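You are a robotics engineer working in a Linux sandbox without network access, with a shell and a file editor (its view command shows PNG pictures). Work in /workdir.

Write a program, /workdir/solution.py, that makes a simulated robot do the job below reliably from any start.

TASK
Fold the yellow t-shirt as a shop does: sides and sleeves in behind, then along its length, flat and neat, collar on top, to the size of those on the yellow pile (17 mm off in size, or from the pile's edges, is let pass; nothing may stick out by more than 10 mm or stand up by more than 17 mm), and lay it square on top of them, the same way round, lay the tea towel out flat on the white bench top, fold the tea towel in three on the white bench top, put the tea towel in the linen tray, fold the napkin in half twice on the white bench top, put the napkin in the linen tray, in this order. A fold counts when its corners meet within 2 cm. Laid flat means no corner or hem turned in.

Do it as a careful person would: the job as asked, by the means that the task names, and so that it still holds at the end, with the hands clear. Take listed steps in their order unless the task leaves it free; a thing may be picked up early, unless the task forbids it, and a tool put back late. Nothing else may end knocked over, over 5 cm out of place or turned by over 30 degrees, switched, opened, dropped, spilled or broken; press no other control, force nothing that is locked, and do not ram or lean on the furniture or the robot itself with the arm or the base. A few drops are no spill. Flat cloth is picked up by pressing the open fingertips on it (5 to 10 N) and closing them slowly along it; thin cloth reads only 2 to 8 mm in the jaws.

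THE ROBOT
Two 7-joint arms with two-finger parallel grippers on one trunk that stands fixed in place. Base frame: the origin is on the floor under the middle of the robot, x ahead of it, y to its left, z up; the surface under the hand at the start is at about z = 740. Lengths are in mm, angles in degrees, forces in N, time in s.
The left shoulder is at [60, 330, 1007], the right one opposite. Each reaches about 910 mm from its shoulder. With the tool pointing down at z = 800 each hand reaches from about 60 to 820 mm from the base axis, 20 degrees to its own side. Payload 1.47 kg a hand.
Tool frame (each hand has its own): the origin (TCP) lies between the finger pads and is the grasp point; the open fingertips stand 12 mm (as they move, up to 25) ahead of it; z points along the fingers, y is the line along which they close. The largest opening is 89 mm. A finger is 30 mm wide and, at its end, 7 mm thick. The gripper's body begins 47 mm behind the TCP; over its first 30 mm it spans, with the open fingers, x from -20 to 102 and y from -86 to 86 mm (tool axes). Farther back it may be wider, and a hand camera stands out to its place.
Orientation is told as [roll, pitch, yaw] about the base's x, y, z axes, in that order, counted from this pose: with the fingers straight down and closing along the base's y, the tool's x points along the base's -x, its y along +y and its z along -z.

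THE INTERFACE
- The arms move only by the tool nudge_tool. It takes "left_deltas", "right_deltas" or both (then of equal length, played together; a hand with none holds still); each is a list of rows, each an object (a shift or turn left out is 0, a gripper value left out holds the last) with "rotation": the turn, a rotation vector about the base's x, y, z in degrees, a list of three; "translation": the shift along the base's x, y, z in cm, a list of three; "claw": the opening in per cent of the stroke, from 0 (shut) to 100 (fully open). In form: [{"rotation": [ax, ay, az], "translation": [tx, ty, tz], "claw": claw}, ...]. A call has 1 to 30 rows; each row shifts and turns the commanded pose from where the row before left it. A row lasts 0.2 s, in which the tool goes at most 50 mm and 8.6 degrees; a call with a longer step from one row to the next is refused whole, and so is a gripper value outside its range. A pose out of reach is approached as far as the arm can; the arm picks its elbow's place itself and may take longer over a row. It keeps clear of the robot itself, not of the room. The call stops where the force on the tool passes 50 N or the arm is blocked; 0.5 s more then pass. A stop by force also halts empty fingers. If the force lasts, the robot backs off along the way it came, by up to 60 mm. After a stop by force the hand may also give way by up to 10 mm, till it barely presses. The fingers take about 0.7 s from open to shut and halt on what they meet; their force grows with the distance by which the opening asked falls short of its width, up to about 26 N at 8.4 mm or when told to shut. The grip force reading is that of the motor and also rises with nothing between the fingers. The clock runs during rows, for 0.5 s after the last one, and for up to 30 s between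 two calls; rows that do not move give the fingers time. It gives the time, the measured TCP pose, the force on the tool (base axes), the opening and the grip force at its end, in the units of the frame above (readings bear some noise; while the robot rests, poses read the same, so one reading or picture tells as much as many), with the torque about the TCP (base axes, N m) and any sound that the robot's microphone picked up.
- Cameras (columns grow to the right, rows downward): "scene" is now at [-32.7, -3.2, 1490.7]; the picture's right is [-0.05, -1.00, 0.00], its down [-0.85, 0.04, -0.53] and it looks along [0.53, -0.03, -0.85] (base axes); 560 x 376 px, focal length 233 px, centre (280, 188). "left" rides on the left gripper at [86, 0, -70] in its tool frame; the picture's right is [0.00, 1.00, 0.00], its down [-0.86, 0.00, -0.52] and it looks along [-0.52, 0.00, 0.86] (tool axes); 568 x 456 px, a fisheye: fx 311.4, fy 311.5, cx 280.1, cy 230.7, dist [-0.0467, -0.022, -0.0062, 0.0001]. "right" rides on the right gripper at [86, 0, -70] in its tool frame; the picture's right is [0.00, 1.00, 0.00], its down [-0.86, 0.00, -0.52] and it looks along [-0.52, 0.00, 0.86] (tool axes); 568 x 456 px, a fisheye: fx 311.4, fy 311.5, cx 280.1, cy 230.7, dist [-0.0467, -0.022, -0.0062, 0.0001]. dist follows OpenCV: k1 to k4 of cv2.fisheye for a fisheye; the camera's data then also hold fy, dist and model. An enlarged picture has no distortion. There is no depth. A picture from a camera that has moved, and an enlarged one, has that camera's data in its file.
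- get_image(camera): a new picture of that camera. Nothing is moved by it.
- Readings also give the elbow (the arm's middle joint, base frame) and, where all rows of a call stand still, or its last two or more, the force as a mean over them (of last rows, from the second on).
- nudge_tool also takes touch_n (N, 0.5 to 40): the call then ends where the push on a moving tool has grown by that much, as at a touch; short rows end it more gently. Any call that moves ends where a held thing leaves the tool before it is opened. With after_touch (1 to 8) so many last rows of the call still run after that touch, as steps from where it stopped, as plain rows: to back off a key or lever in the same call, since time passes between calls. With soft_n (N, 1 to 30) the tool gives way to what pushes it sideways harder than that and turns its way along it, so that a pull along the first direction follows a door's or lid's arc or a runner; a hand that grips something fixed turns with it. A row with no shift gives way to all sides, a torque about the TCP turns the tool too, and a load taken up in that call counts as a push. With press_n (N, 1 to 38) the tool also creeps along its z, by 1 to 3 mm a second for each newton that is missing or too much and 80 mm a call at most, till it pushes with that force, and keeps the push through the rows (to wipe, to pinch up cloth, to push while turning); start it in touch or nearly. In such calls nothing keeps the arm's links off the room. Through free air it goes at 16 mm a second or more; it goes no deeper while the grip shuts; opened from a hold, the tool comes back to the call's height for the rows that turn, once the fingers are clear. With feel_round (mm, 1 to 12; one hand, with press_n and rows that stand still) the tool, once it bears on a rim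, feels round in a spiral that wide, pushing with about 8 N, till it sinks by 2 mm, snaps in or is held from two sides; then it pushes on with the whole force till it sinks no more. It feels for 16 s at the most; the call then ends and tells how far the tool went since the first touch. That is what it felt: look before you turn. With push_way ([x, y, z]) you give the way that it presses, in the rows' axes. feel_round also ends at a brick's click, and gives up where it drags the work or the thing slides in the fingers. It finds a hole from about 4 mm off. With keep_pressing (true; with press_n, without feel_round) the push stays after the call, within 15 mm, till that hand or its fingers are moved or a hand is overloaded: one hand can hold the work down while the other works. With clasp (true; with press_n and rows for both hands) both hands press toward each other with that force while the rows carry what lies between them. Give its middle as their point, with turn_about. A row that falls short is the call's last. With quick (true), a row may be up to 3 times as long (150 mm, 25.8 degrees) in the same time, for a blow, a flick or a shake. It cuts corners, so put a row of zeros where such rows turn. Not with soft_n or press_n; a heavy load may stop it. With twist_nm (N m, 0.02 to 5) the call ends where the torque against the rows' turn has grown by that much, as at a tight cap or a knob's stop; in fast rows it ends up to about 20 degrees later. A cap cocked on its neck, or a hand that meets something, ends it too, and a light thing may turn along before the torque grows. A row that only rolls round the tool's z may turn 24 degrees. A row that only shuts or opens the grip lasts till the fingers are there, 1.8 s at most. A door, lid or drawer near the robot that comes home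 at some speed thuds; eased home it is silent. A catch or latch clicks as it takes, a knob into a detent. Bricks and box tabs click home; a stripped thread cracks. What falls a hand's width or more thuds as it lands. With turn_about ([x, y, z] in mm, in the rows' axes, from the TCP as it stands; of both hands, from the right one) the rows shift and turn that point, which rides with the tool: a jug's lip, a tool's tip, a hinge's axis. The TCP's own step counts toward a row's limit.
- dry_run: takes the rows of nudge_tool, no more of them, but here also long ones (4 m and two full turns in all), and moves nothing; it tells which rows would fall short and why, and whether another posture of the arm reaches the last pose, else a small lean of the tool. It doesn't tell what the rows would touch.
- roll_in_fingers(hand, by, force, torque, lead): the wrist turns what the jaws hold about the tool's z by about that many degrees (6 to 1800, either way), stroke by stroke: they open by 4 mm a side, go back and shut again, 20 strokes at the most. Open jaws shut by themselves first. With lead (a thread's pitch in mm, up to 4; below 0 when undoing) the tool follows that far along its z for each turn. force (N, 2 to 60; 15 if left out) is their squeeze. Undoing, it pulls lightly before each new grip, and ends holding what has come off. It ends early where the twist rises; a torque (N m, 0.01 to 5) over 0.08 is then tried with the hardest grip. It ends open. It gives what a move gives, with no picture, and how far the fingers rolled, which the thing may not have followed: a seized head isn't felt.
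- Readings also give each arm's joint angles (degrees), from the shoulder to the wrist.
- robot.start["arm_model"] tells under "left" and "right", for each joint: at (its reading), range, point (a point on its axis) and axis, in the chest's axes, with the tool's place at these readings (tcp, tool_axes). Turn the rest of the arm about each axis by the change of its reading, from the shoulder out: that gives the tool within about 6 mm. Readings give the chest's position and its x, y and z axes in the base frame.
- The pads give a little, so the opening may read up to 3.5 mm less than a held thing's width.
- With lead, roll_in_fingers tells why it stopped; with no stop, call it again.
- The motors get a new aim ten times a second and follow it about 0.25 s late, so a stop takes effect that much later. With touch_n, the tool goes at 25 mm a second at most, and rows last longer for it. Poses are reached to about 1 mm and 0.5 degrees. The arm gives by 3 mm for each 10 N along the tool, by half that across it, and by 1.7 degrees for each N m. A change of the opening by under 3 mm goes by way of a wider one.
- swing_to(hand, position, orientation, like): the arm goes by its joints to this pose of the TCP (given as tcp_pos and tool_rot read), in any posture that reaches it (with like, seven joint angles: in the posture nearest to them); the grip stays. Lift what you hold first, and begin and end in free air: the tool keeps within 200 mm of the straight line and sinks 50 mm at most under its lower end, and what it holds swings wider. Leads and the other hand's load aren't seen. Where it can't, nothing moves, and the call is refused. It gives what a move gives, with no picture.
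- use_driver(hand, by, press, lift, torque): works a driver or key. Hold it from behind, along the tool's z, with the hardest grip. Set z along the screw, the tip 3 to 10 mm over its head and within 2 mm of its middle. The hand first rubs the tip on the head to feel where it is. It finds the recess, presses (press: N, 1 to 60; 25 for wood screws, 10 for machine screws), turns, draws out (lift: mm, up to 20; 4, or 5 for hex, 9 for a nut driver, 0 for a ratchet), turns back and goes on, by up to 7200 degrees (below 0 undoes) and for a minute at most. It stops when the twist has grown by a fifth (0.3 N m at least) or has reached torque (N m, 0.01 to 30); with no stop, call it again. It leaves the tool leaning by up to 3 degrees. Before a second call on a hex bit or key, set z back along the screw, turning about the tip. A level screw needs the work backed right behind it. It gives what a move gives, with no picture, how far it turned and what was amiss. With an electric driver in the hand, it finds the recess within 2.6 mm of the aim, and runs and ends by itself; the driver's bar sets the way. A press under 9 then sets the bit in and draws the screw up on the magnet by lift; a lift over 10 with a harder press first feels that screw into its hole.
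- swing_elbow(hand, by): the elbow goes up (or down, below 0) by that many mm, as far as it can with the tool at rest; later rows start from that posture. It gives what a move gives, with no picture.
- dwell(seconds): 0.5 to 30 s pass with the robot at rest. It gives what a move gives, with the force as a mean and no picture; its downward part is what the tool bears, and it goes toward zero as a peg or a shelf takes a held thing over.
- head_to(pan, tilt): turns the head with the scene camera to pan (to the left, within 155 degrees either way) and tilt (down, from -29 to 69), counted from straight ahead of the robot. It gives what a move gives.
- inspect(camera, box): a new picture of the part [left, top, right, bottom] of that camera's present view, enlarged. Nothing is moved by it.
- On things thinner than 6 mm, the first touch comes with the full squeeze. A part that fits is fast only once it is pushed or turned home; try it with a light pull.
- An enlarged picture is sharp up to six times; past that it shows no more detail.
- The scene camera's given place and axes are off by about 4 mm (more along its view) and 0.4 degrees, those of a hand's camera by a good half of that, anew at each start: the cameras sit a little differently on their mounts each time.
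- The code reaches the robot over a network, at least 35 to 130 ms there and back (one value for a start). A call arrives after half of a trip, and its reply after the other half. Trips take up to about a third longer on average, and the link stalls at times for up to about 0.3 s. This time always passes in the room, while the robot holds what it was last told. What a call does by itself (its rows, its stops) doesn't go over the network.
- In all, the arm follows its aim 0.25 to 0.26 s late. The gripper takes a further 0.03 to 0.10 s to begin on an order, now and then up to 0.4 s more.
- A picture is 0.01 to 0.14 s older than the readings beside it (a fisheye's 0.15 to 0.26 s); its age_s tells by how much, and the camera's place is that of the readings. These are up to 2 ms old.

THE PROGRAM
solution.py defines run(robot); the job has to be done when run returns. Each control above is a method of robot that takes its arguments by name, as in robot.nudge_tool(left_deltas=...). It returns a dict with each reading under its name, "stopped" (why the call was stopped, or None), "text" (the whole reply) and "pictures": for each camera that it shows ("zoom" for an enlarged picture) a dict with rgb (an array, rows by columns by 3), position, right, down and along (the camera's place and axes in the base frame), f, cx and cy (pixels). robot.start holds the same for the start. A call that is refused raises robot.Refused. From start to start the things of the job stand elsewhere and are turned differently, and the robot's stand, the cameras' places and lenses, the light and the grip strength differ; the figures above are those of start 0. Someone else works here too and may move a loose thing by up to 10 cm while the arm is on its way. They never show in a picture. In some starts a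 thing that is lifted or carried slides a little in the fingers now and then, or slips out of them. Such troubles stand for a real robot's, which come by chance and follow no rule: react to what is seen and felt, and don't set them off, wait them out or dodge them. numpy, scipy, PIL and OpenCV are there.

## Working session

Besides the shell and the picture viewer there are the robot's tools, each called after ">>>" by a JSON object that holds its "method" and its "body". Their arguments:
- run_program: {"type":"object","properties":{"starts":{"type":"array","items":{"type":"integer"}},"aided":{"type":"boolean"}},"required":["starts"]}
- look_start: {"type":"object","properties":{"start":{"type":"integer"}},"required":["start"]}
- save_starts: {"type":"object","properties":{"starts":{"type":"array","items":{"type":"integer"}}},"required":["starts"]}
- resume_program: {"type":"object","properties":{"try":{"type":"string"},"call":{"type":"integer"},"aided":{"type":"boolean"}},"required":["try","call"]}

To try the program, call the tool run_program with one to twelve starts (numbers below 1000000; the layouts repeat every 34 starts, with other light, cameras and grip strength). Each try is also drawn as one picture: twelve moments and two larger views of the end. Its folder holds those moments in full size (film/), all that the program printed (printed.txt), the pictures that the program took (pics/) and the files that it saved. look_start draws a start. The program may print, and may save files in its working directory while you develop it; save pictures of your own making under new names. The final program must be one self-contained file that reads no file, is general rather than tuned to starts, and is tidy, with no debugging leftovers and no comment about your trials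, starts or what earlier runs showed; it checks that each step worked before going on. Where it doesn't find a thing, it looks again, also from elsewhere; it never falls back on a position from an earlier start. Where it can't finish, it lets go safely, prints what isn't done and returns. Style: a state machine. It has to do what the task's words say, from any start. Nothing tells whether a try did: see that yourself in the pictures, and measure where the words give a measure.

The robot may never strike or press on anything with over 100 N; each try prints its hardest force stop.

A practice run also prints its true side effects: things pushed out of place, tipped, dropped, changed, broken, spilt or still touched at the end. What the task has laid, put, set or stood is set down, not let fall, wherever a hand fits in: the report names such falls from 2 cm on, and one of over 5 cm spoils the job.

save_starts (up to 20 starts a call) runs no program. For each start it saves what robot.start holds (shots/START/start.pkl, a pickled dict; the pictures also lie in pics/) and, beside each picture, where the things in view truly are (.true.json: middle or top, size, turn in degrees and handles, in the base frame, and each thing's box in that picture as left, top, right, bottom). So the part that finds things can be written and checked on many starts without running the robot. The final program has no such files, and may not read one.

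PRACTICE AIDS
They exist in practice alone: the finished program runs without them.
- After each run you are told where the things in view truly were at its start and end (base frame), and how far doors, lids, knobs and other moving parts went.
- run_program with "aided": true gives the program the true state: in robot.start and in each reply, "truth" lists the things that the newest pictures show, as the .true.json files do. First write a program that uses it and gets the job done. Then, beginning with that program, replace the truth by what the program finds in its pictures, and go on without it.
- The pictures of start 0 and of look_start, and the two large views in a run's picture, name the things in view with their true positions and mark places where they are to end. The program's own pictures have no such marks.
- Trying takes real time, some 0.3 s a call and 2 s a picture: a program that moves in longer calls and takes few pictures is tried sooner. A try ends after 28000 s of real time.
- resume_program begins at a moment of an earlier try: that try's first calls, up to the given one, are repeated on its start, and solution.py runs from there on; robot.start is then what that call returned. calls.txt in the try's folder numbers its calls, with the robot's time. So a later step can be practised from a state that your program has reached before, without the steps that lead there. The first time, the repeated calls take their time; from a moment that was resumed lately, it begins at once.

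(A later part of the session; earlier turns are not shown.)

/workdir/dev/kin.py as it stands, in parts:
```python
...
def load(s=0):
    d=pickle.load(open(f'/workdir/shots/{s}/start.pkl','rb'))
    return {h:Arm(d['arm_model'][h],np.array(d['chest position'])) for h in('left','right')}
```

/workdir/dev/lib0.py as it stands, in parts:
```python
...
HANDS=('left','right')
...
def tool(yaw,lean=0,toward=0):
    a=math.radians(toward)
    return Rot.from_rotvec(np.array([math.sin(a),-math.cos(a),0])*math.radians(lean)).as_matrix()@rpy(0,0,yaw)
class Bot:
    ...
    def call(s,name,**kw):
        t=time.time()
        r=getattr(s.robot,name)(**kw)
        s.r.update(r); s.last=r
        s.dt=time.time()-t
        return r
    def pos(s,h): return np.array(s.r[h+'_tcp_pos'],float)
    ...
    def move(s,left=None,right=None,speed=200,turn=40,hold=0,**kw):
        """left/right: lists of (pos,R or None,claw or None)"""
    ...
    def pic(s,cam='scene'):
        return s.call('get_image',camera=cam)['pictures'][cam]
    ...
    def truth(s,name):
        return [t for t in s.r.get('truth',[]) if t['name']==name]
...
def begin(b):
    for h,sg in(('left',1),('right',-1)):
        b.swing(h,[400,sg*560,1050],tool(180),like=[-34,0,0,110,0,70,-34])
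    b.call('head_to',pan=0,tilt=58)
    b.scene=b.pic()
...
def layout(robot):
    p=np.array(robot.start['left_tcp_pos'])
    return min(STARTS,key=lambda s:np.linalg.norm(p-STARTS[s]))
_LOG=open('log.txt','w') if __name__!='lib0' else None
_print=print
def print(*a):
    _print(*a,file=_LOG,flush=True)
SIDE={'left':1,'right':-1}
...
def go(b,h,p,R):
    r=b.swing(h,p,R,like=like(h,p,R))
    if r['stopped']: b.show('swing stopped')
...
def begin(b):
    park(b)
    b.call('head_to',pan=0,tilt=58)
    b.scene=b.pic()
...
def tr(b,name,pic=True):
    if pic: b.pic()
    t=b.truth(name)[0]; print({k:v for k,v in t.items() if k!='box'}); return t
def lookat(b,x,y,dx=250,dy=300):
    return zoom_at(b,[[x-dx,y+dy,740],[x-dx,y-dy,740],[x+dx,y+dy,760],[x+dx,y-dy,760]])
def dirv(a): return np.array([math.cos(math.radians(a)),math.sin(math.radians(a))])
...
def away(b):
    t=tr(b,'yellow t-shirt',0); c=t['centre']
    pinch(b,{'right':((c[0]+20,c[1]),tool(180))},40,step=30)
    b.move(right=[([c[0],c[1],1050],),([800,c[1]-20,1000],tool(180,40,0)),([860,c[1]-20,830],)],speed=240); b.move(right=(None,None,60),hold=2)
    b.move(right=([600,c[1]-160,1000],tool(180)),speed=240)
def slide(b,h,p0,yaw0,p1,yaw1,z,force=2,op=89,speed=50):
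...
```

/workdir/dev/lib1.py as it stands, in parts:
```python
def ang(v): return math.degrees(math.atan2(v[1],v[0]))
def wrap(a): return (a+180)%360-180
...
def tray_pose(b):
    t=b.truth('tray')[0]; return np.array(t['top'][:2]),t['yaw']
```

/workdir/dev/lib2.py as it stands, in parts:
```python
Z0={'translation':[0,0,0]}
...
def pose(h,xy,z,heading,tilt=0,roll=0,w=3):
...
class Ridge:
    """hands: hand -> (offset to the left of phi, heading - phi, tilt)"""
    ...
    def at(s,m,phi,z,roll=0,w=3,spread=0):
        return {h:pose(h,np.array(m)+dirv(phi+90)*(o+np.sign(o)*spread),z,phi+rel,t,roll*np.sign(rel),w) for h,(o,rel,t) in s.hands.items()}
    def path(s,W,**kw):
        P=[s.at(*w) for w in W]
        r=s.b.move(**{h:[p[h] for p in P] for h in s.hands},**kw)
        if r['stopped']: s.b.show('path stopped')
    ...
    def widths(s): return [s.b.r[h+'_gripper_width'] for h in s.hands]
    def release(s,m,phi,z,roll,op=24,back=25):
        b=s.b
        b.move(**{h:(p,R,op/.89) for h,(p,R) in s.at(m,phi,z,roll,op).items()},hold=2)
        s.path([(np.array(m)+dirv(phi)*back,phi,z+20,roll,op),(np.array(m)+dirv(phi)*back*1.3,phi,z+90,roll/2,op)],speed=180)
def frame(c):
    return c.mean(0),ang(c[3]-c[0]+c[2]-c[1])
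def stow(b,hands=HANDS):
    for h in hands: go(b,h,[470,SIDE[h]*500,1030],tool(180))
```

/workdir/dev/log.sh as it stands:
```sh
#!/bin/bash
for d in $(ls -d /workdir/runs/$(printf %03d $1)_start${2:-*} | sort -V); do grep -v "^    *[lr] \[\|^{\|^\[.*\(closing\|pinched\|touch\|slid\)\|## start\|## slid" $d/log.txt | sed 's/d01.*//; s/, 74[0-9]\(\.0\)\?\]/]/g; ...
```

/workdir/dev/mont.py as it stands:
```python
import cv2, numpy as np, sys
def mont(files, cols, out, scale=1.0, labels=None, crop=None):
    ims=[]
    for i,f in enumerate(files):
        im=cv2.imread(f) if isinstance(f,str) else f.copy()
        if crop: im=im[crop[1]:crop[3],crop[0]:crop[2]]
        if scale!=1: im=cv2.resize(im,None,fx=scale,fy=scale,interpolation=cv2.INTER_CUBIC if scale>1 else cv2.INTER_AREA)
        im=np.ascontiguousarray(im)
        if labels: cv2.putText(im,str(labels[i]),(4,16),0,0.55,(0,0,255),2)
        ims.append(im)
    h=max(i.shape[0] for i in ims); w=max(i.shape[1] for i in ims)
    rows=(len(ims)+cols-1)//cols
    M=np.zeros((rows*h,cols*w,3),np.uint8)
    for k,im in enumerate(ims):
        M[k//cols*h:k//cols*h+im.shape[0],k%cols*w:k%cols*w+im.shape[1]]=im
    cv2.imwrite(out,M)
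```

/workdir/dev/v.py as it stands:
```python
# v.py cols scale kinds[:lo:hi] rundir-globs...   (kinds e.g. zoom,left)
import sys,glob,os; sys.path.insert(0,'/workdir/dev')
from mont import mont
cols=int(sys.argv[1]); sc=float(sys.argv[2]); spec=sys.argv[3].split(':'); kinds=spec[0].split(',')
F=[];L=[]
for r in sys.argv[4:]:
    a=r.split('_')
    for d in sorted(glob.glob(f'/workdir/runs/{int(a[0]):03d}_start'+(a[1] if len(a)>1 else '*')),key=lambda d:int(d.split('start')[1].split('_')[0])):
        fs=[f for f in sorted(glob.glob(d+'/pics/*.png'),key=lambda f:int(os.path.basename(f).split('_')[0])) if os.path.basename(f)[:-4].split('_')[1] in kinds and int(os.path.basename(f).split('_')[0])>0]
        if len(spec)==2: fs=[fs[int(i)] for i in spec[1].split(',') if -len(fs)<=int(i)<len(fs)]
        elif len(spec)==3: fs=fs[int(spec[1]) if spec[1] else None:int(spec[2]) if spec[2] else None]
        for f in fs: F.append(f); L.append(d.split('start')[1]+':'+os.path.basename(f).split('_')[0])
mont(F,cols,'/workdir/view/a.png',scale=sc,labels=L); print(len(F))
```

View /workdir/view/a.png

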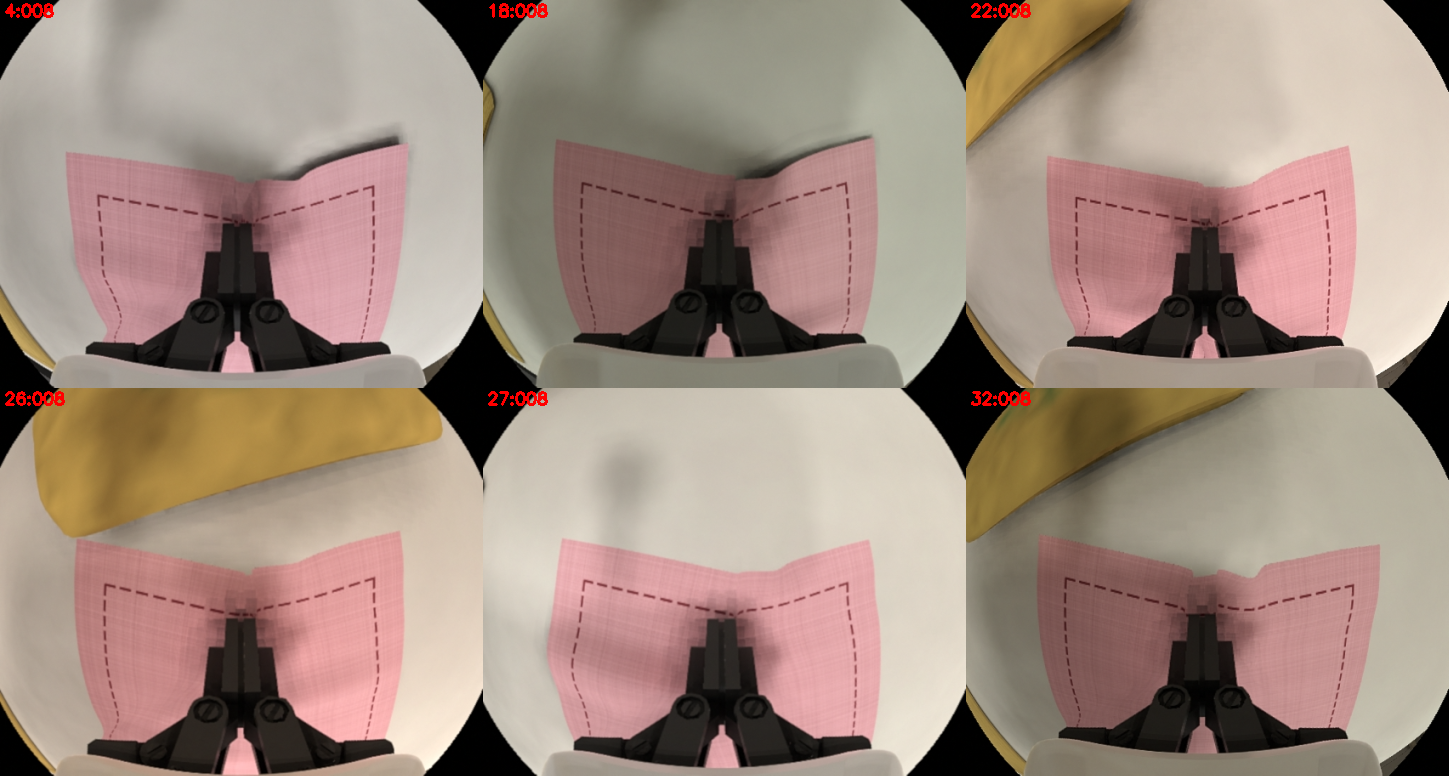

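```bash
cd /workdir; python3 - <<'E'
import json
for s in range(34):
    T=json.load(open(f'shots/{s}/pics/000_scene.true.json'))
    T=T if isinstance(T,list) else T['things']
    g=lambda n:[t for t in T if t['name']==n]
    b=g('white bench top')[0]['top']; n=g('napkin'); tr=g('linen tray'); p=g('folded yellow t-shirt')
    p=max(p,key=lambda t:t['centre'][2]) if p else None
    print(s,[int(v) for v in b[:2]],'nap',[int(v) for v in n[0]['centre'][:2]] if n else None,'tray',([int(v) for v in tr[0]['centre'][:2]],int(tr[0]['yaw'])) if tr else None,'pile',([int(v) for v in p['centre'][:2]],int(p['yaw']+90)) if p else None)
E
dev/log.sh 14 62; dev/log.sh 14 63; grep -n "" runs/014_start62/calls.txt | head -60 | tr '\n' ';' | cut -c1-1500
```

```text
0 [565, 120] nap [387, -344] tray ([602, 702], -95) pile ([632, -317], 2)
1 [565, -30] nap [384, -475] tray ([652, 369], -4) pile None
2 [565, 70] nap [363, -372] tray ([704, 574], -97) pile ([754, -271], -11)
3 [565, 20] nap [367, -411] tray None pile ([645, -354], 0)
4 [615, -30] nap [413, -451] tray None pile ([828, -337], -9)
5 [565, 20] nap [375, -413] tray ([640, 499], 96) pile ([794, -233], -5)
6 [615, -30] nap [425, -462] tray None pile None
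7 [565, 70] nap [359, -361] tray None pile None
8 [565, 20] nap [368, -408] tray None pile ([650, -355], 3)
9 [565, 70] nap [345, -375] tray None pile None
10 [565, 70] nap [334, -362] tray ([679, 525], -21) pile None
11 [565, -30] nap [386, -473] tray None pile None
12 [565, 70] nap [365, -383] tray ([727, 635], -5) pile ([730, -322], 34)
13 [615, -30] nap [435, -479] tray None pile None
14 [615, -30] nap [396, -478] tray None pile None
15 [565, 20] nap [399, -421] tray ([649, 594], -178) pile None
16 [565, -80] nap [385, -493] tray None pile None
17 [565, 20] nap [384, -412] tray ([673, 612], -136) pile None
18 [565, 70] nap [399, -359] tray None pile None
19 [565, -80] nap [342, -500] tray None pile ([711, -428], 4)
20 [615, 20] nap [456, -398] tray None pile None
21 [565, 20] nap [353, -412] tray ([775, 510], -96) pile None
22 [565, -80] nap [379, -545] tray None pile None
23 [565, 70] nap [367, -362] tray None pile None
24 [565, 20] nap [376, -420] tray ([723, 585], -21) pile None
25 [565, -80] nap [332, -492] tray None pile None
26 [615, 20] nap [414, -415] tray None pile None
27 [615, -80] nap [391, -523] tray None pile None
28 [565, 70] nap [370, -380] tray ([731, 579], -32) pile None
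29 [565, 70] nap [385, -369] tray ([774, 616], -75) pile ([653, -318], 6)
30 [565, -30] nap [369, -484] tray ([731, 457], -76) pile None
31 [665, 70] nap [474, -366] tray ([713, 528], -99) pile None
32 [615, 70] nap [422, -372] tray None pile None
33 [565, -30] nap [376, -459] tray ([698, 517], -14) pile None
layout 28 {'inset': 32,'tilt': 25,'op': 46,'roll': 35,'two': 40,'tilt2': 18,'op2': 50,'tilt3': 25,'in3': 64,'op3': 44,'f': 4}
pinch 57 [('l',1.8,20.5,(0.7)),('r',1.5,20.5,(0.7))] None
[1.8,1.5]
## hang napkin 59 443 [[307,-58,781],[313,-94,781],[567,-127,803],[569,-90,818]] top 904 open 0.12 
## fold1 napkin 72 487 [[310,-32],[322,-39],[581,-51],[579,-27]] top 762 open 0.42 
   gaps 14 24
pinch 85 [('l',1.4,21.1,(-0.3)),('r',2,20.8,(0.8))] None
[1.4,2]
## hang2 napkin 87 562 [[515,-48,781],[489,-54,805],[534,-55,793],[552,-28,791]] top 907 open 0.13 
## fold2 napkin 103 633 [[464,-38,752],[429,-44],[462,-65,751],[472,-31,754]] top 793 open 0.2 
   spread 45 [[351,-39,760],[462,-65,751],[445,60],[363,64,754]]
pinch 113 [('l',75.6,0.6,(1009.4))] stopped in row 1: the simulation cannot go on; the commanded pose is now the measured one
layout 18 {'inset': 45,'tilt': 25,'op': 46,'roll': 20,'two': 45,'tilt2': 22,'op2': 50,'tilt3': 0,'in3': 14,'op3': 44}
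pinch 59 [('l',1.7,27.4,(0.5)),('r',1.4,27.5,(-0.4))] None
[1.7,1.4]
## hang napkin 62 486 [[297,-53,782],[309,-76,778],[565,-88,791],[562,-60,771]] top 905 open 0.1 
## fold1 napkin 77 545 [[298,-18],[311,-31],[569,-34],[567,-43]] top 758 open 0.47 
   gaps 18 9
pinch 91 [('l',0,22.7,(-0.7)),('r',1.7,28.4,(0.4))] None
[0,1.7]
## hang2 napkin 94 609 [[484,-57,784],[476,-64,812],[527,-60,803],[500,-61,791]] top 908 open 0.11 
## fold2 napkin 106 667 [[448,-50],[422,-54],[435,-65],[445,-55]] top 778 open 0.21 
   spread 26 [[335,-29,757],[435,-65],[475,39,761],[361,82,757]]
pinch 117 [('l',2.3,26.6,(1.7))] None
[2.3]
## hang3 napkin 119 745 [[396,-54,837],[391,-45,845],[422,-74,870],[405,-57,843]] top 933 open 0.09 
## carried napkin 128 812 [[450,-58],[406,-38],[434,-76],[449,-61]] top 770 open 0.17 
   spread 49 [[375,-36,769],[434,-76],[477,43,752],[369,70,752]]
1:1 4.3 s swing_to;2:2 7.4 s swing_to;3:3 8.6 s head_to;4:4 8.7 s get_image;5:5 10.7 s swing_to;6:6 12.2 s nudge_tool;7:7 14.8 s nudge_tool;8:8 16.1 s nudge_tool;9:9 20.1 s nudge_tool;10:10 21.6 s nudge_tool;11:11 23.7 s nudge_tool;12:12 26.0 s swing_to;13:13 27.4 s nudge_tool;14:14 28.8 s nudge_tool;15:15 34.4 s nudge_tool;16:16 35.8 s nudge_tool;17:17 39.7 s swing_to;18:18 39.8 s get_image;19:19 42.7 s swing_to;20:20 45.5 s swing_to;21:21 47.0 s nudge_tool;22:22 55.6 s nudge_tool;23:23 57.2 s nudge_tool;24:24 59.2 s nudge_tool;25:25 59.2 s get_image;26:26 62.9 s nudge_tool;27:27 64.0 s nudge_tool;28:28 66.2 s nudge_tool;29:29 69.2 s swing_to;30:30 71.8 s swing_to;31:31 71.8 s inspect;32:32 71.9 s get_image;33:33 74.9 s swing_to;34:34 78.1 s swing_to;35:35 79.7 s nudge_tool;36:36 83.9 s nudge_tool;37:37 85.3 s nudge_tool;38:38 87.4 s nudge_tool;39:39 87.5 s get_image;40:40 91.3 s nudge_tool;41:41 92.5 s nudge_tool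;42:42 96.4 s nudge_tool;43:43 99.8 s swing_to;44:44 103.3 s swing_to;45:45 103.4 s inspect;46:46 103.5 s get_image;47:47 105.5 s swing_to;48:48 107.1 s nudge_tool;49:49 112.7 s nudge_tool;50:50 113.3 s nudge_tool;
```

```bash
cd /workdir; python3 dev/v.py 4 0.62 zoom,scene 14_62 14_63
```

```text
19
```

View /workdir/view/a.png

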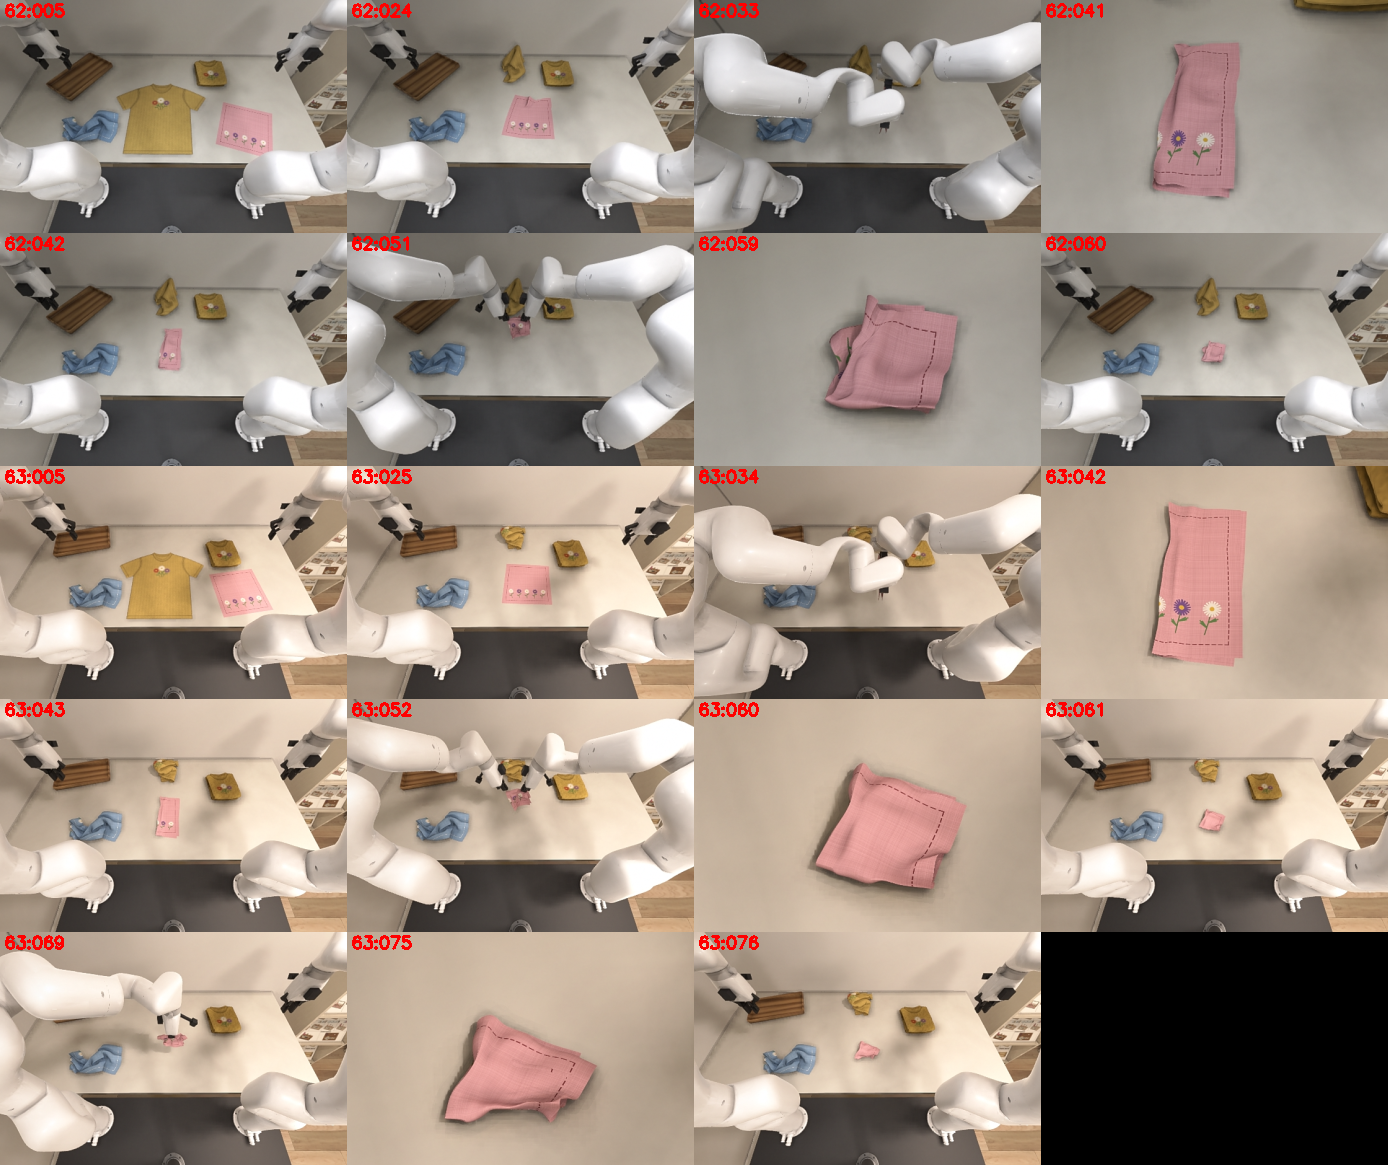

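```bash
cd /workdir; grep -h "tea towel" runs/008_start11/log.txt runs/008_start1/log.txt | sed "s/'corners.*'top_z'/top/; s/\.0//g" | cut -c1-220; python3 dev/v.py 4 0.62 zoom,scene,right 8_11 8_1
```

```text
{'name': 'tea towel', 'centre': [357, 333, 758], top: 802, 'own_corners': [[300, 400, 741], [388, 468, 752], [407, 217, 741], [280, 205, 741]], 'lies_open': 0.28}
{'name': 'tea towel', 'centre': [473, 33, 1005], top: 1082, 'own_corners': [[466, 172, 903], [444, 199, 1049], [506, -90, 842], [456, -190, 1054]], 'lies_open': 0.29}
{'name': 'tea towel', 'centre': [472, 34, 1010], top: 1082, 'own_corners': [[470, 164, 906], [443, 205, 1050], [485, -84, 849], [455, -196, 1055]], 'lies_open': 0.27}
{'name': 'tea towel', 'centre': [388, 35, 747], top: 776, 'own_corners': [[474, 168, 741], [322, 199, 741], [571, -85, 741], [314, -201, 741]], 'lies_open': 0.55}
{'name': 'tea towel', 'centre': [357, 333, 758], top: 802, 'own_corners': [[300, 400, 741], [387, 468, 752], [407, 217, 741], [280, 205, 741]], 'lies_open': 0.28}
{'name': 'tea towel', 'centre': [405, 159, 908], top: 1154, 'own_corners': [[363, 105, 741], [455, 282, 741], [485, 92, 917], [398, 150, 1139]], 'lies_open': 0.2}
{'name': 'tea towel', 'centre': [415, 164, 760], top: 811, 'own_corners': [[359, 101, 741], [455, 282, 741], [469, 111, 756], [444, 110, 788]], 'lies_open': 0.21}Traceback (most recent call last):
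  File "/workdir/dev/v.py", line 13, in <module>
    mont(F,cols,'/workdir/view/a.png',scale=sc,labels=L); print(len(F))
    ~~~~^^^^^^^^^^^^^^^^^^^^^^^^^^^^^^^^^^^^^^^^^^^^^^^^
  File "/workdir/dev/mont.py", line 11, in mont
    h=max(i.shape[0] for i in ims); w=max(i.shape[1] for i in ims)
ValueError: max() iterable argument is empty
```

View /workdir/view/a.png

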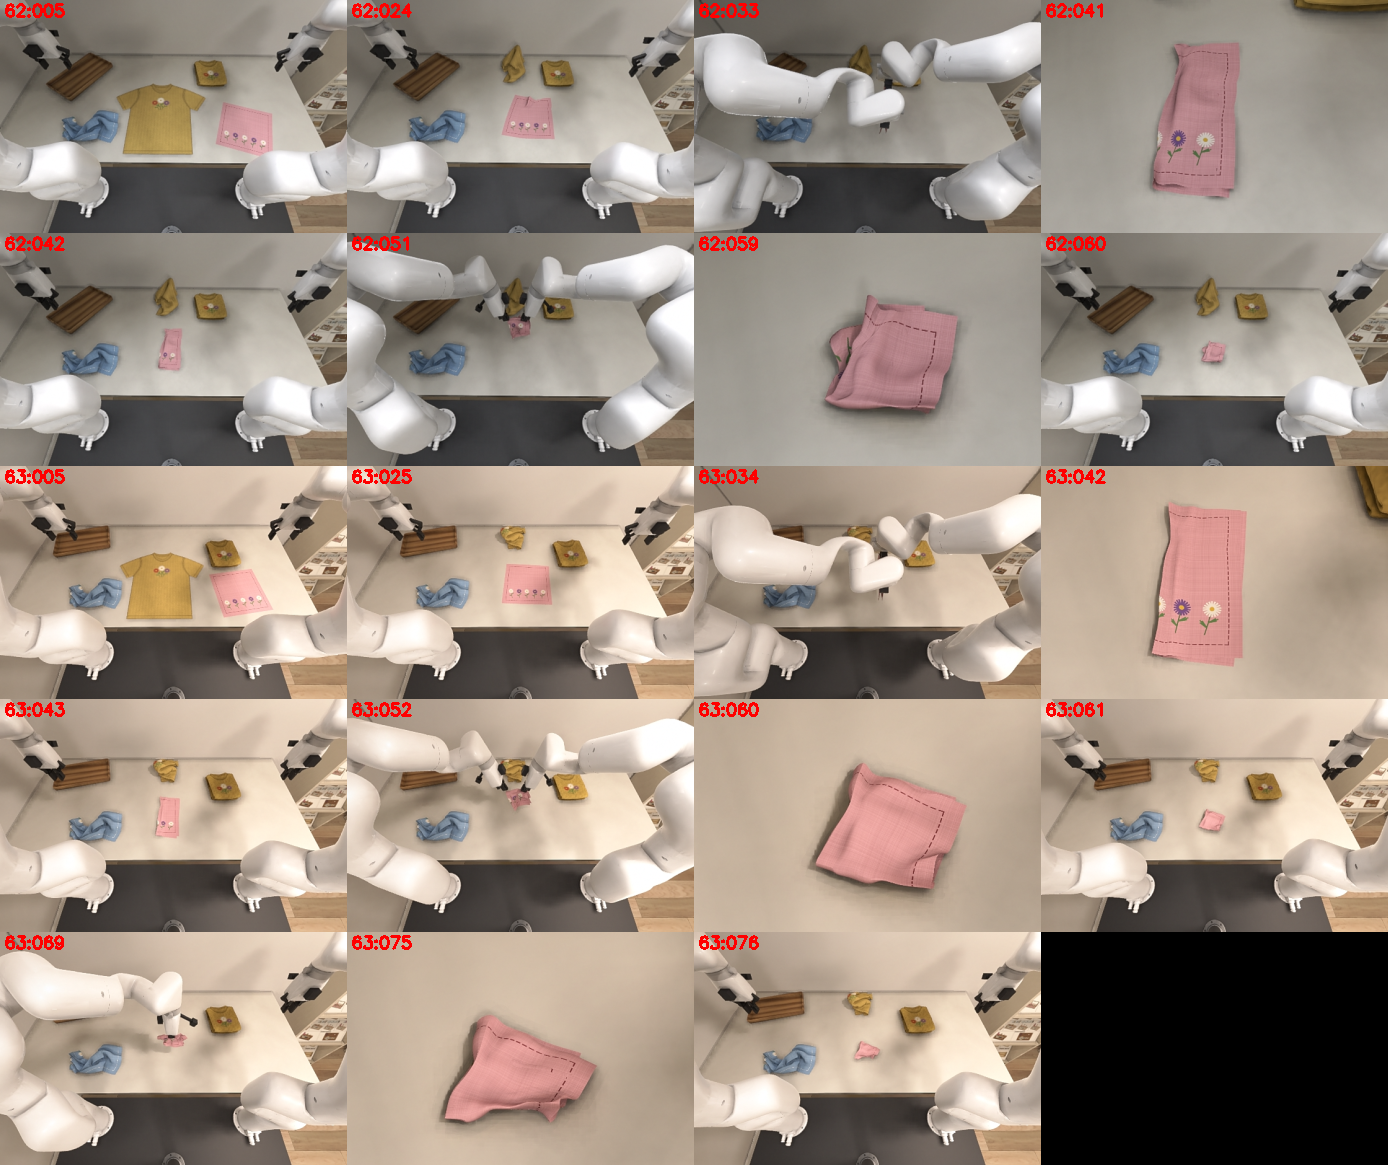

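```bash
cd /workdir; ls runs/008_start11 runs/008_start11/* | tr '\n' ' ' | cut -c1-900; df -h /workdir | tail -1; du -sh runs; cat dev/mont.py
```

```text
runs/008_start11/calls.txt runs/008_start11/film.png runs/008_start11/log.txt runs/008_start11/printed.txt runs/008_start11/solution.py  runs/008_start11: calls.txt film.png log.txt printed.txt solution.py 
/dev/vda        252G  2.1G   80G   3% /
558M	runs
import cv2, numpy as np, sys
def mont(files, cols, out, scale=1.0, labels=None, crop=None):
    ims=[]
    for i,f in enumerate(files):
        im=cv2.imread(f) if isinstance(f,str) else f.copy()
        if crop: im=im[crop[1]:crop[3],crop[0]:crop[2]]
        if scale!=1: im=cv2.resize(im,None,fx=scale,fy=scale,interpolation=cv2.INTER_CUBIC if scale>1 else cv2.INTER_AREA)
        im=np.ascontiguousarray(im)
        if labels: cv2.putText(im,str(labels[i]),(4,16),0,0.55,(0,0,255),2)
        ims.append(im)
    h=max(i.shape[0] for i in ims); w=max(i.shape[1] for i in ims)
    rows=(len(ims)+cols-1)//cols
    M=np.zeros((rows*h,cols*w,3),np.uint8)
    for k,im in enumerate(ims):
        M[k//cols*h:k//cols*h+im.shape[0],k%cols*w:k%cols*w+im.shape[1]]=im
    cv2.imwrite(out,M)
```

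```bash
cd /workdir; for r in 003 004 005 006 007 008 009 010 011 012 013 014 015 016; do echo $r $(ls runs/${r}_*/pics/*.png 2>/dev/null | wc -l); done; python3 -c "
import cv2; im=cv2.imread('runs/008_start11/film.png'); print(im.shape)"
```

```text
003 0
004 0
005 0
006 0
007 0
008 0
009 0
010 0
011 315
012 132
013 48
014 176
015 88
016 151
(1000, 1280, 3)
```

View /workdir/runs/008_start11/film.png

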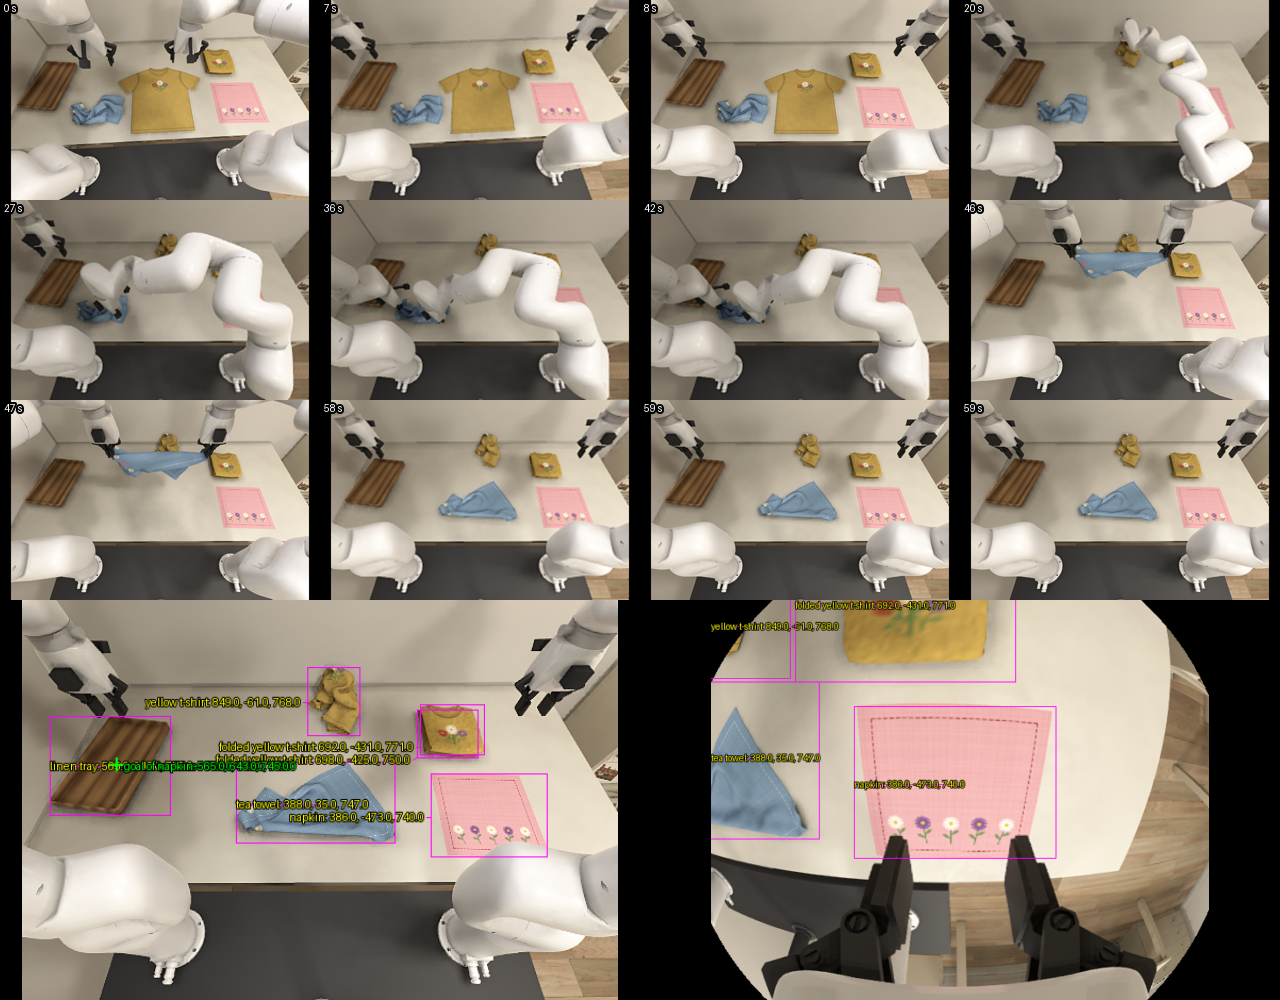

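```bash
cd /workdir; mkdir -p keep; cp -r runs/014_start62 runs/014_start63 keep/
cat > dev/lib3.py <<'E'
def pinch_rows(op,thick,step=9,lead=6):
    n=max(1,round((op-4)/step))
    return [Z0]*lead+[{'claw':float(v)/.89,'translation':[0,0,-.01]} for v in np.linspace(op,5+thick*.6,n+1)[1:]]+[{'translation':[0,0,-.01]}]
def grab(b,G,op,thick=1,force=6.5,clear=3,swing=True,hover=70,tries=3,low=.6):
    """G: hand -> (xy,heading,tilt)"""
    todo=dict(G); out=''
    for n in range(tries):
        P=lambda z:{h:(*pose(h,xy,z,hd,t,0,op),op/.89) for h,(xy,hd,t) in todo.items()}
        if swing and n==0:
            for h,(p,R,_) in P(hover).items(): go(b,h,p,R)
            b.move(**P(hover),hold=2)
        else: b.move(**P(hover if n==0 else 35),speed=240,hold=2)
        b.move(**P(thick+clear),speed=130,hold=2)
        b.call('nudge_tool',**{h+'_deltas':pinch_rows(op,thick,lead=6+clear//3) for h in todo},press_n=force)
        b.call('nudge_tool',**{h+'_deltas':[Z0,{'claw':0},Z0] for h in todo},press_n=2.5)
        out+=' '+'/'.join(f"{h[0]}{b.r[h+'_gripper_width']}" for h in todo)
        todo={h:g for h,g in todo.items() if b.r[h+'_gripper_width']<low}
        if not todo: break
        b.move(**{h:(b.pos(h)+[0,0,6],None,25) for h in todo},hold=1); op=min(op,50)
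    print('   grab',out); return not todo
def seed(b,m,phi,hands,s,c,back,op=89,thick=1,force=2.5):
    P=lambda d,z:{h:(*pose(h,m+dirv(phi)*sg*d,z,phi+(0 if sg>0 else 180),-8,0,op),op/.89) for h,sg in hands.items()}
    for h,(p,R,_) in P(s+25,80).items(): go(b,h,p,R)
    b.move(**P(s,45),hold=1); b.move(**P(s,thick+3),speed=130,hold=2)
    R={}
    for h,sg in hands.items():
        d=np.r_[dirv(phi)*sg,0]; n=max(1,round(c/5)); k=round(back/5)
        R[h+'_deltas']=[Z0]*7+[{'translation':(-d*c/n/10).tolist()}]*n+[Z0]+[{'translation':(d*back/max(k,1)/10).tolist()}]*k+[Z0]
    b.call('nudge_tool',**R,press_n=force)
    b.move(**{h:[(b.pos(h)+[0,0,40],),(b.pos(h)+[*(dirv(phi)*sg*90),130],)] for h,sg in hands.items()},speed=200)
def part(b,hands=HANDS):
    b.move(**{h:(b.pos(h)+[0,SIDE[h]*70,60],) for h in hands},speed=240); stow(b,hands)
def ridge_grab(g,m,phi,op,**kw):
    return grab(g.b,{h:(np.array(m)+dirv(phi+90)*o,phi+rel,t) for h,(o,rel,t) in g.hands.items()},op,**kw)
def look(b,name,tag,dx=170,dy=200,zoom=True):
    b.pic(); t=b.truth(name)[0]; c=np.array(t['own_corners'])
    if zoom: lookat(b,*t['centre'][:2],dx,dy)
    print(' #',tag,round(b.r['clock']),c.astype(int).tolist(),'top',int(t['top_z']-740),'open',t['lies_open']); return c[:,:2]
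def dist(c,i,j): return round(float(np.linalg.norm(c[i]-c[j])))
def spread(c): return max(dist(c,i,j) for i in range(4) for j in range(4))
E
cat > dev/e14.py <<'E'
def napkin(b,V):
    m,a=frame(np.array(b.truth('napkin')[0]['own_corners'])[:,:2]); by=b.truth('white bench top')[0]['top'][1]
    away(b)
    slide(b,'right',m,90+a,np.array([440.,min(-40,by-70)]),90,741,force=2,speed=60); stow(b,['right'])
    m,a=frame(look(b,'napkin','slid',zoom=False)); phi=a+90; d=dirv(phi); r=V['roll']; op=V['op']
    seed(b,m,phi,{'left':1,'right':-1},V['s'],V['c'],V['back']); stow(b)
    m,a=frame(look(b,'napkin','seed1'))
    o=135-V['inset']; g=Ridge(b,{'left':(o,-90,V['tilt']),'right':(-o,-90,V['tilt'])})
    if not ridge_grab(g,m,phi,op): return
    L=135-op/2
    g.path([(m,phi,50),(m-d*30,phi,L+25)],speed=130)
    g.path([(m,phi,L-5),(m+d*(L*.5),phi,50,r/2),(m+d*L,phi,4,r)],speed=120)
    g.release(m+d*L,phi,3,r); part(b)
    c=look(b,'napkin','fold1'); print('   gaps',dist(c,0,1),dist(c,2,3))
    a=ang(c[3]+c[2]-c[0]-c[1]); m=c.mean(0)+dirv(a+90)*63; phi=a+180; d=dirv(phi); op=V['op2']
    if V['c2']:
        seed(b,m,phi,{'left':1,'right':-1},V['s2'],V['c2'],V['back2'],op=64,thick=2); part(b)
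        c=look(b,'napkin','seed2'); m=c.mean(0)+dirv(a+90)*63
    o=V['two']; m=m-d*V['bias']
    g=Ridge(b,{'left':(-o,-90,-18),'right':(o,90,-18)} if o else {'left':(0,-90,0)})
    if not ridge_grab(g,m,phi,op,thick=2,clear=8): return
    L=135-op/2
    g.path([(m,phi,50),(m-d*50,phi,L+25)],speed=130)
    g.path([(m-d*20,phi,L-5),(m+d*(L*.5-20),phi,50,r/2),(m+d*(L-20),phi,5,r)],speed=120)
    m=m+d*(L-20)
    b.move(**{h:(p,R,26/.89) for h,(p,R) in g.at(m,phi,4,r,26).items()},hold=2)
    g1=Ridge(b,{'left':(0,-90,0)})
    if o:
        b.move(right=[(b.pos('right')+[0,-15,45],),(b.pos('right')+[0,-90,120],)],speed=150); stow(b,['right'])
        g1.path([(m,phi,4,r,26)],speed=100)
    b.pic('left'); c=np.array(b.truth('napkin')[0]['own_corners']); print(' # fold2',c.astype(int).tolist(),'spread',spread(c[:,:2]))
    b.move(**{h:(p,R,0) for h,(p,R) in g1.at(m,phi,3,r,3).items()},hold=2); print('   regrip',g1.widths())
    g1.path([(m-d*30,phi,50,r/2),(m-d*80,phi,L+40)],speed=130)
    q=np.array([520.,60]); g1.path([(q-d*30,phi,L+40),(q,phi,L-5),(q+d*(L*.5),phi,50,r/2),(q+d*L,phi,5,r)],speed=120)
    g1.release(q+d*L,phi,4,r); stow(b,['left'])
    c=look(b,'napkin','carried',120,140); print('   spread',spread(c))
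def towel(b,V):
    D,C,B,A=np.array(b.truth('tea towel')[0]['own_corners'])[:,:2]; bx,by=b.truth('white bench top')[0]['top'][:2]; x0=bx-370
    away(b); stow(b,['right'])
    if not grab(b,{'right':(A+[16,14],-45,0)},60): return
    if not grab(b,{'left':(C+[-10,-12],-45,0)},60,clear=14): return
    b.move(right=[([A[0]+30,A[1]-50,900],),([450,by-160,1080],tool(180))],left=[([C[0],C[1]-60,900],),([450,by+230,1080],tool(180))],speed=200)
    b.move(right=([450,by-230,1080],),left=([450,by+300,1080],),touch_n=2)
    yl,yr=b.pos('left')[1]-5,b.pos('right')[1]+5; print('   span',round(yl-yr))
    b.move(right=[([x0+405,yr,1030],),([x0+175,yr,800],),([x0+135,yr,770],)],left=[([x0+405,yl,1030],),([x0+175,yl,800],),([x0+135,yl,770],)],speed=150)
    b.move(left=(None,None,50),hold=2); b.move(left=([x0+135,yl,900],)); stow(b,['left'])
    D,C,B,A=look(b,'tea towel','tri',260,330)
    e=ang(B-A); inw=e+135; pb=B+dirv(inw)*V['d']
    if not grab(b,{'left':(pb,inw+90,0)},V['opb']): return
    pa=b.pos('right')[:2]; w=min(np.linalg.norm(pb-pa),250)/2; mid=(pa+pb)/2; e=ang(pb-pa)
    def H(m,e,z,w,roll=0,op=3):
        return {'left':pose('left',m+dirv(e)*w,z,e-135,-roll,0,op),'right':pose('right',m-dirv(e)*w,z,e-45,-roll*0,0,op)}
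    def lean(P,l):
        T=Rot.from_euler('y',l,degrees=True).as_matrix()
        return {h:(p+R[:,2]*25-T@R[:,2]*25,T@R) for h,(p,R) in P.items()}
    def run_(W,**kw): b.move(**{h:[p[h] for p in W] for h in HANDS},**kw)
    xs=x0+110; M=np.array([xs+20,by])
    run_([H(mid,e,120,w),H((mid+M)/2,(e+90)/2,330,w),H(M,90,470,w)],speed=200)
    run_([H(M,90,470,w+30)],touch_n=1.5); w=(b.pos('left')[1]-b.pos('right')[1])/2-V['slack']; print('   span',round(2*w)); look(b,'tea towel','hang',zoom=False)
    l=V['lean']
    run_([H(np.array([xs-20,by]),90,420,w),H(np.array([xs+120,by]),90,270,w),H(np.array([xs+300,by]),90,90,w),lean(H(np.array([xs+400,by]),90,6+abs(l)*.2,w),l)],speed=160)
    b.move(left=(None,None,35),right=(None,None,35),hold=2)
    b.move(**{h:[(b.pos(h)+[15,SIDE[h]*15,20],),(b.pos(h)+[15,SIDE[h]*40,110],)] for h in HANDS},speed=150); stow(b)
    c=look(b,'tea towel','laid',260,260); print('   sides',[dist(c,i,(i+1)%4) for i in range(4)])
    if V['wipe']:
        for k,h,o in((2,'left','right'),(3,'right','left')):
            m=c.mean(0); u=ang(c[k]-m)+(12 if k==2 else -12); p=c[k]-dirv(u)*70
            P={h:(p,u+(-90 if k==2 else 90),40),o:(m+dirv(u+180)*60,0,89)}
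            for hh,(xy,hd,op) in P.items(): go(b,hh,*pose(hh,xy,60,hd,0,0,op))
            P[h]=(p,P[h][1],6)
            b.move(**{hh:(*pose(hh,xy,5,hd,0,0,op),op/.89) for hh,(xy,hd,op) in P.items()},speed=100,hold=2)
            b.call('nudge_tool',**{h+'_deltas':[Z0]*8+[{'translation':[*(dirv(u)*1.0),0]}]*11,o+'_deltas':[Z0]*19},press_n=V['wipe'])
            b.move(**{hh:(b.pos(hh)+[0,0,90],) for hh in HANDS}); part(b)
            c=look(b,'tea towel','wiped',260,260,zoom=k==3); print('   sides',[dist(c,i,(i+1)%4) for i in range(4)])
    D,C,B,A=c; phi=ang(D+C-A-B); d=dirv(phi); end=(C+D)/2; m=end-d*280; op=V['op']; r=V['roll']
    if V['c']:
        seed(b,m,phi,{'left':1,'right':-1},V['s'],V['c'],V['back']); part(b)
        D,C,B,A=look(b,'tea towel','seed',260,260); end=(C+D)/2; m=(A+B)/2/3*2+end/3
    o=140-V['inset']; g=Ridge(b,{'left':(-o,-90,0),'right':(o,90,0)})
    if not ridge_grab(g,m,phi,op): return
    q=end-d*(op/2-4)
    g.path([(m+d*20,phi,50),(end-d*150,phi,105),(end-d*80,phi,70,r/2),(q,phi,6,r)],speed=120)
    g.release(q,phi,5,r); part(b)
    c=look(b,'tea towel','three',150,220); D,C,B,A=c; print('   AB beyond end',[round((end-p)@d) for p in (A,B)],[round((end-p)@d) for p in (D,C)])
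    tc,ty=tray_pose(b)
    psi=phi-90; u=dirv(psi); m=(c.mean(0)+u*(140-V['in']))
    g=Ridge(b,{'left':(0,-90,0)}); op=V['op3']
    if not ridge_grab(g,m,psi,op,thick=3,clear=10): return
    out=ang(tc-[60,330]); p2=out+(ty-out+90)%180-90; v=dirv(p2); L=280-V['in']-op/2; q=tc-v*140
    psi=wrap(psi); print('   tray',tc,round(p2))
    g.path([(m-u*20,psi,80),(m-u*120,psi,L+40),((m+q)/2,(psi+p2)/2,L+70),(q-v*10,p2,L+60)],speed=170); look(b,'tea towel','hang3',zoom=False)
    g.path([(q-v*10,p2,L+10),(q+v*L*.5,p2,L*.5+10),(q+v*(L-40),p2,50,r/2),(q+v*L,p2,14,r/2)],speed=130)
    g.release(q+v*L,p2,13,r/2,back=10); stow(b,['left'])
    c=look(b,'tea towel','in tray',200,220); print('   along',((c-tc)@v).round(),'across',((c-tc)@dirv(p2+90)).round())
def run(robot):
    b=Bot(robot); L=layout(robot)
    N=dict(s=85,c=22,back=12,inset=32,tilt=0,op=60,roll=30,s2=85,c2=18,back2=10,two=42,op2=56,bias=0)
    NV={0:{},2:dict(s=70,c=15,back=5,two=0),7:dict(s=105,c=30,back=20,op=70,c2=0),9:dict(c=12,back=0,two=0,op2=66),
        10:dict(c=35,back=25,op=46,op2=46,bias=5),12:dict(s=105,c=15,back=0,op=70,two=0,c2=0,op2=66),18:dict(s=70,c=25,back=17,inset=22,bias=5),
        23:dict(s=120,c=30,back=20,tilt=15,two=0,s2=105),28:dict(c=22,back=0,op=70,op2=70,roll=45),29:dict(inset=45,two=0,op2=40,bias=5),
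        31:dict(s=105,c=22,back=15,op=46,op2=40,two=48),32:dict(s=105,c=40,back=33,roll=15,two=0)}
    T=dict(d=18,opb=56,slack=3,lean=-25,wipe=0,s=90,c=22,back=12,inset=35,op=56,roll=30,op3=50,**{'in':35})
    TV={1:{},3:dict(wipe=1.5,**{'in':70}),4:dict(d=12,opb=50,lean=0,c=0),5:dict(wipe=2.5,lean=0,op3=70,**{'in':60}),6:dict(lean=-40,s=110,c=30,back=20,**{'in':90}),
        8:dict(d=22,opb=64,wipe=1.5,op=70,**{'in':45}),11:dict(d=12,opb=50,c=0,op=70,**{'in':70}),13:dict(slack=8,wipe=1,op=44,op3=40,**{'in':28}),
        14:dict(s=75,c=15,back=5,inset=50,**{'in':110}),15:dict(lean=20,roll=45,op3=64,**{'in':45}),17:dict(wipe=1.5,inset=25,roll=15,**{'in':55}),20:dict(c=30,back=20,op3=64,**{'in':80})}
    f,V=(napkin,dict(N,**NV[L])) if L in NV else (towel,dict(T,**TV[L]))
    print('L',L,(NV if L in NV else TV)[L])
    try: begin(b); f(b,V)
    except Exception as e: print('EXC',repr(e)[:300],b.r['stopped'])
    print('real',round(time.time()-b.t0))
E
cat dev/mk.sh; dev/mk.sh dev/lib0.py dev/lib1.py dev/lib2.py dev/lib3.py dev/e14.py; python3 -c "
import ast;ast.parse(open('solution.py').read())"; python3 - <<'E'
import sys; sys.path.insert(0,'/workdir/dev')
src=open('/workdir/solution.py').read().replace("open('log.txt','w')","sys.stdout")
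exec(src)
# sanity: roll sign and lean sign
g=Ridge(None,{'left':(-42,-90,-18),'right':(42,90,-18)})
for h,(p,R) in g.at([400,0],180,5,30).items(): print(h,p,'z',R[:,2].round(2)*100,'x',R[:,0].round(2)*100)
T=Rot.from_euler('y',-25,degrees=True).as_matrix(); print(T@[0,0,-100])
E
```

```text
#!/bin/bash
cd /workdir; cat "$@" > solution.py; python3 -m py_compile solution.py && echo built
built
left [388.1  49.7 773.8] z [ 48. -31. -82.] x [ 15.  95. -27.]
right [388.1 -49.7 773.8] z [ 48.  31. -82.] x [ 15. -95. -27.]
[ 42.3   0.  -90.6]
```

```bash
cd /workdir; sed -i "s/slack=3,lean=-25,wipe=0/slack=3,lean=0,wipe=0/; s/4:dict(d=12,opb=50,lean=0,c=0)/4:dict(d=12,opb=50,lean=-20,c=0)/; s/6:dict(lean=-40,/6:dict(/; s/15:dict(lean=20,/15:dict(lean=6,/" dev/e14.py; dev/mk.sh dev/lib0.py dev/lib1.py dev/lib2.py dev/lib3.py dev/e14.py
```

```text
built
```

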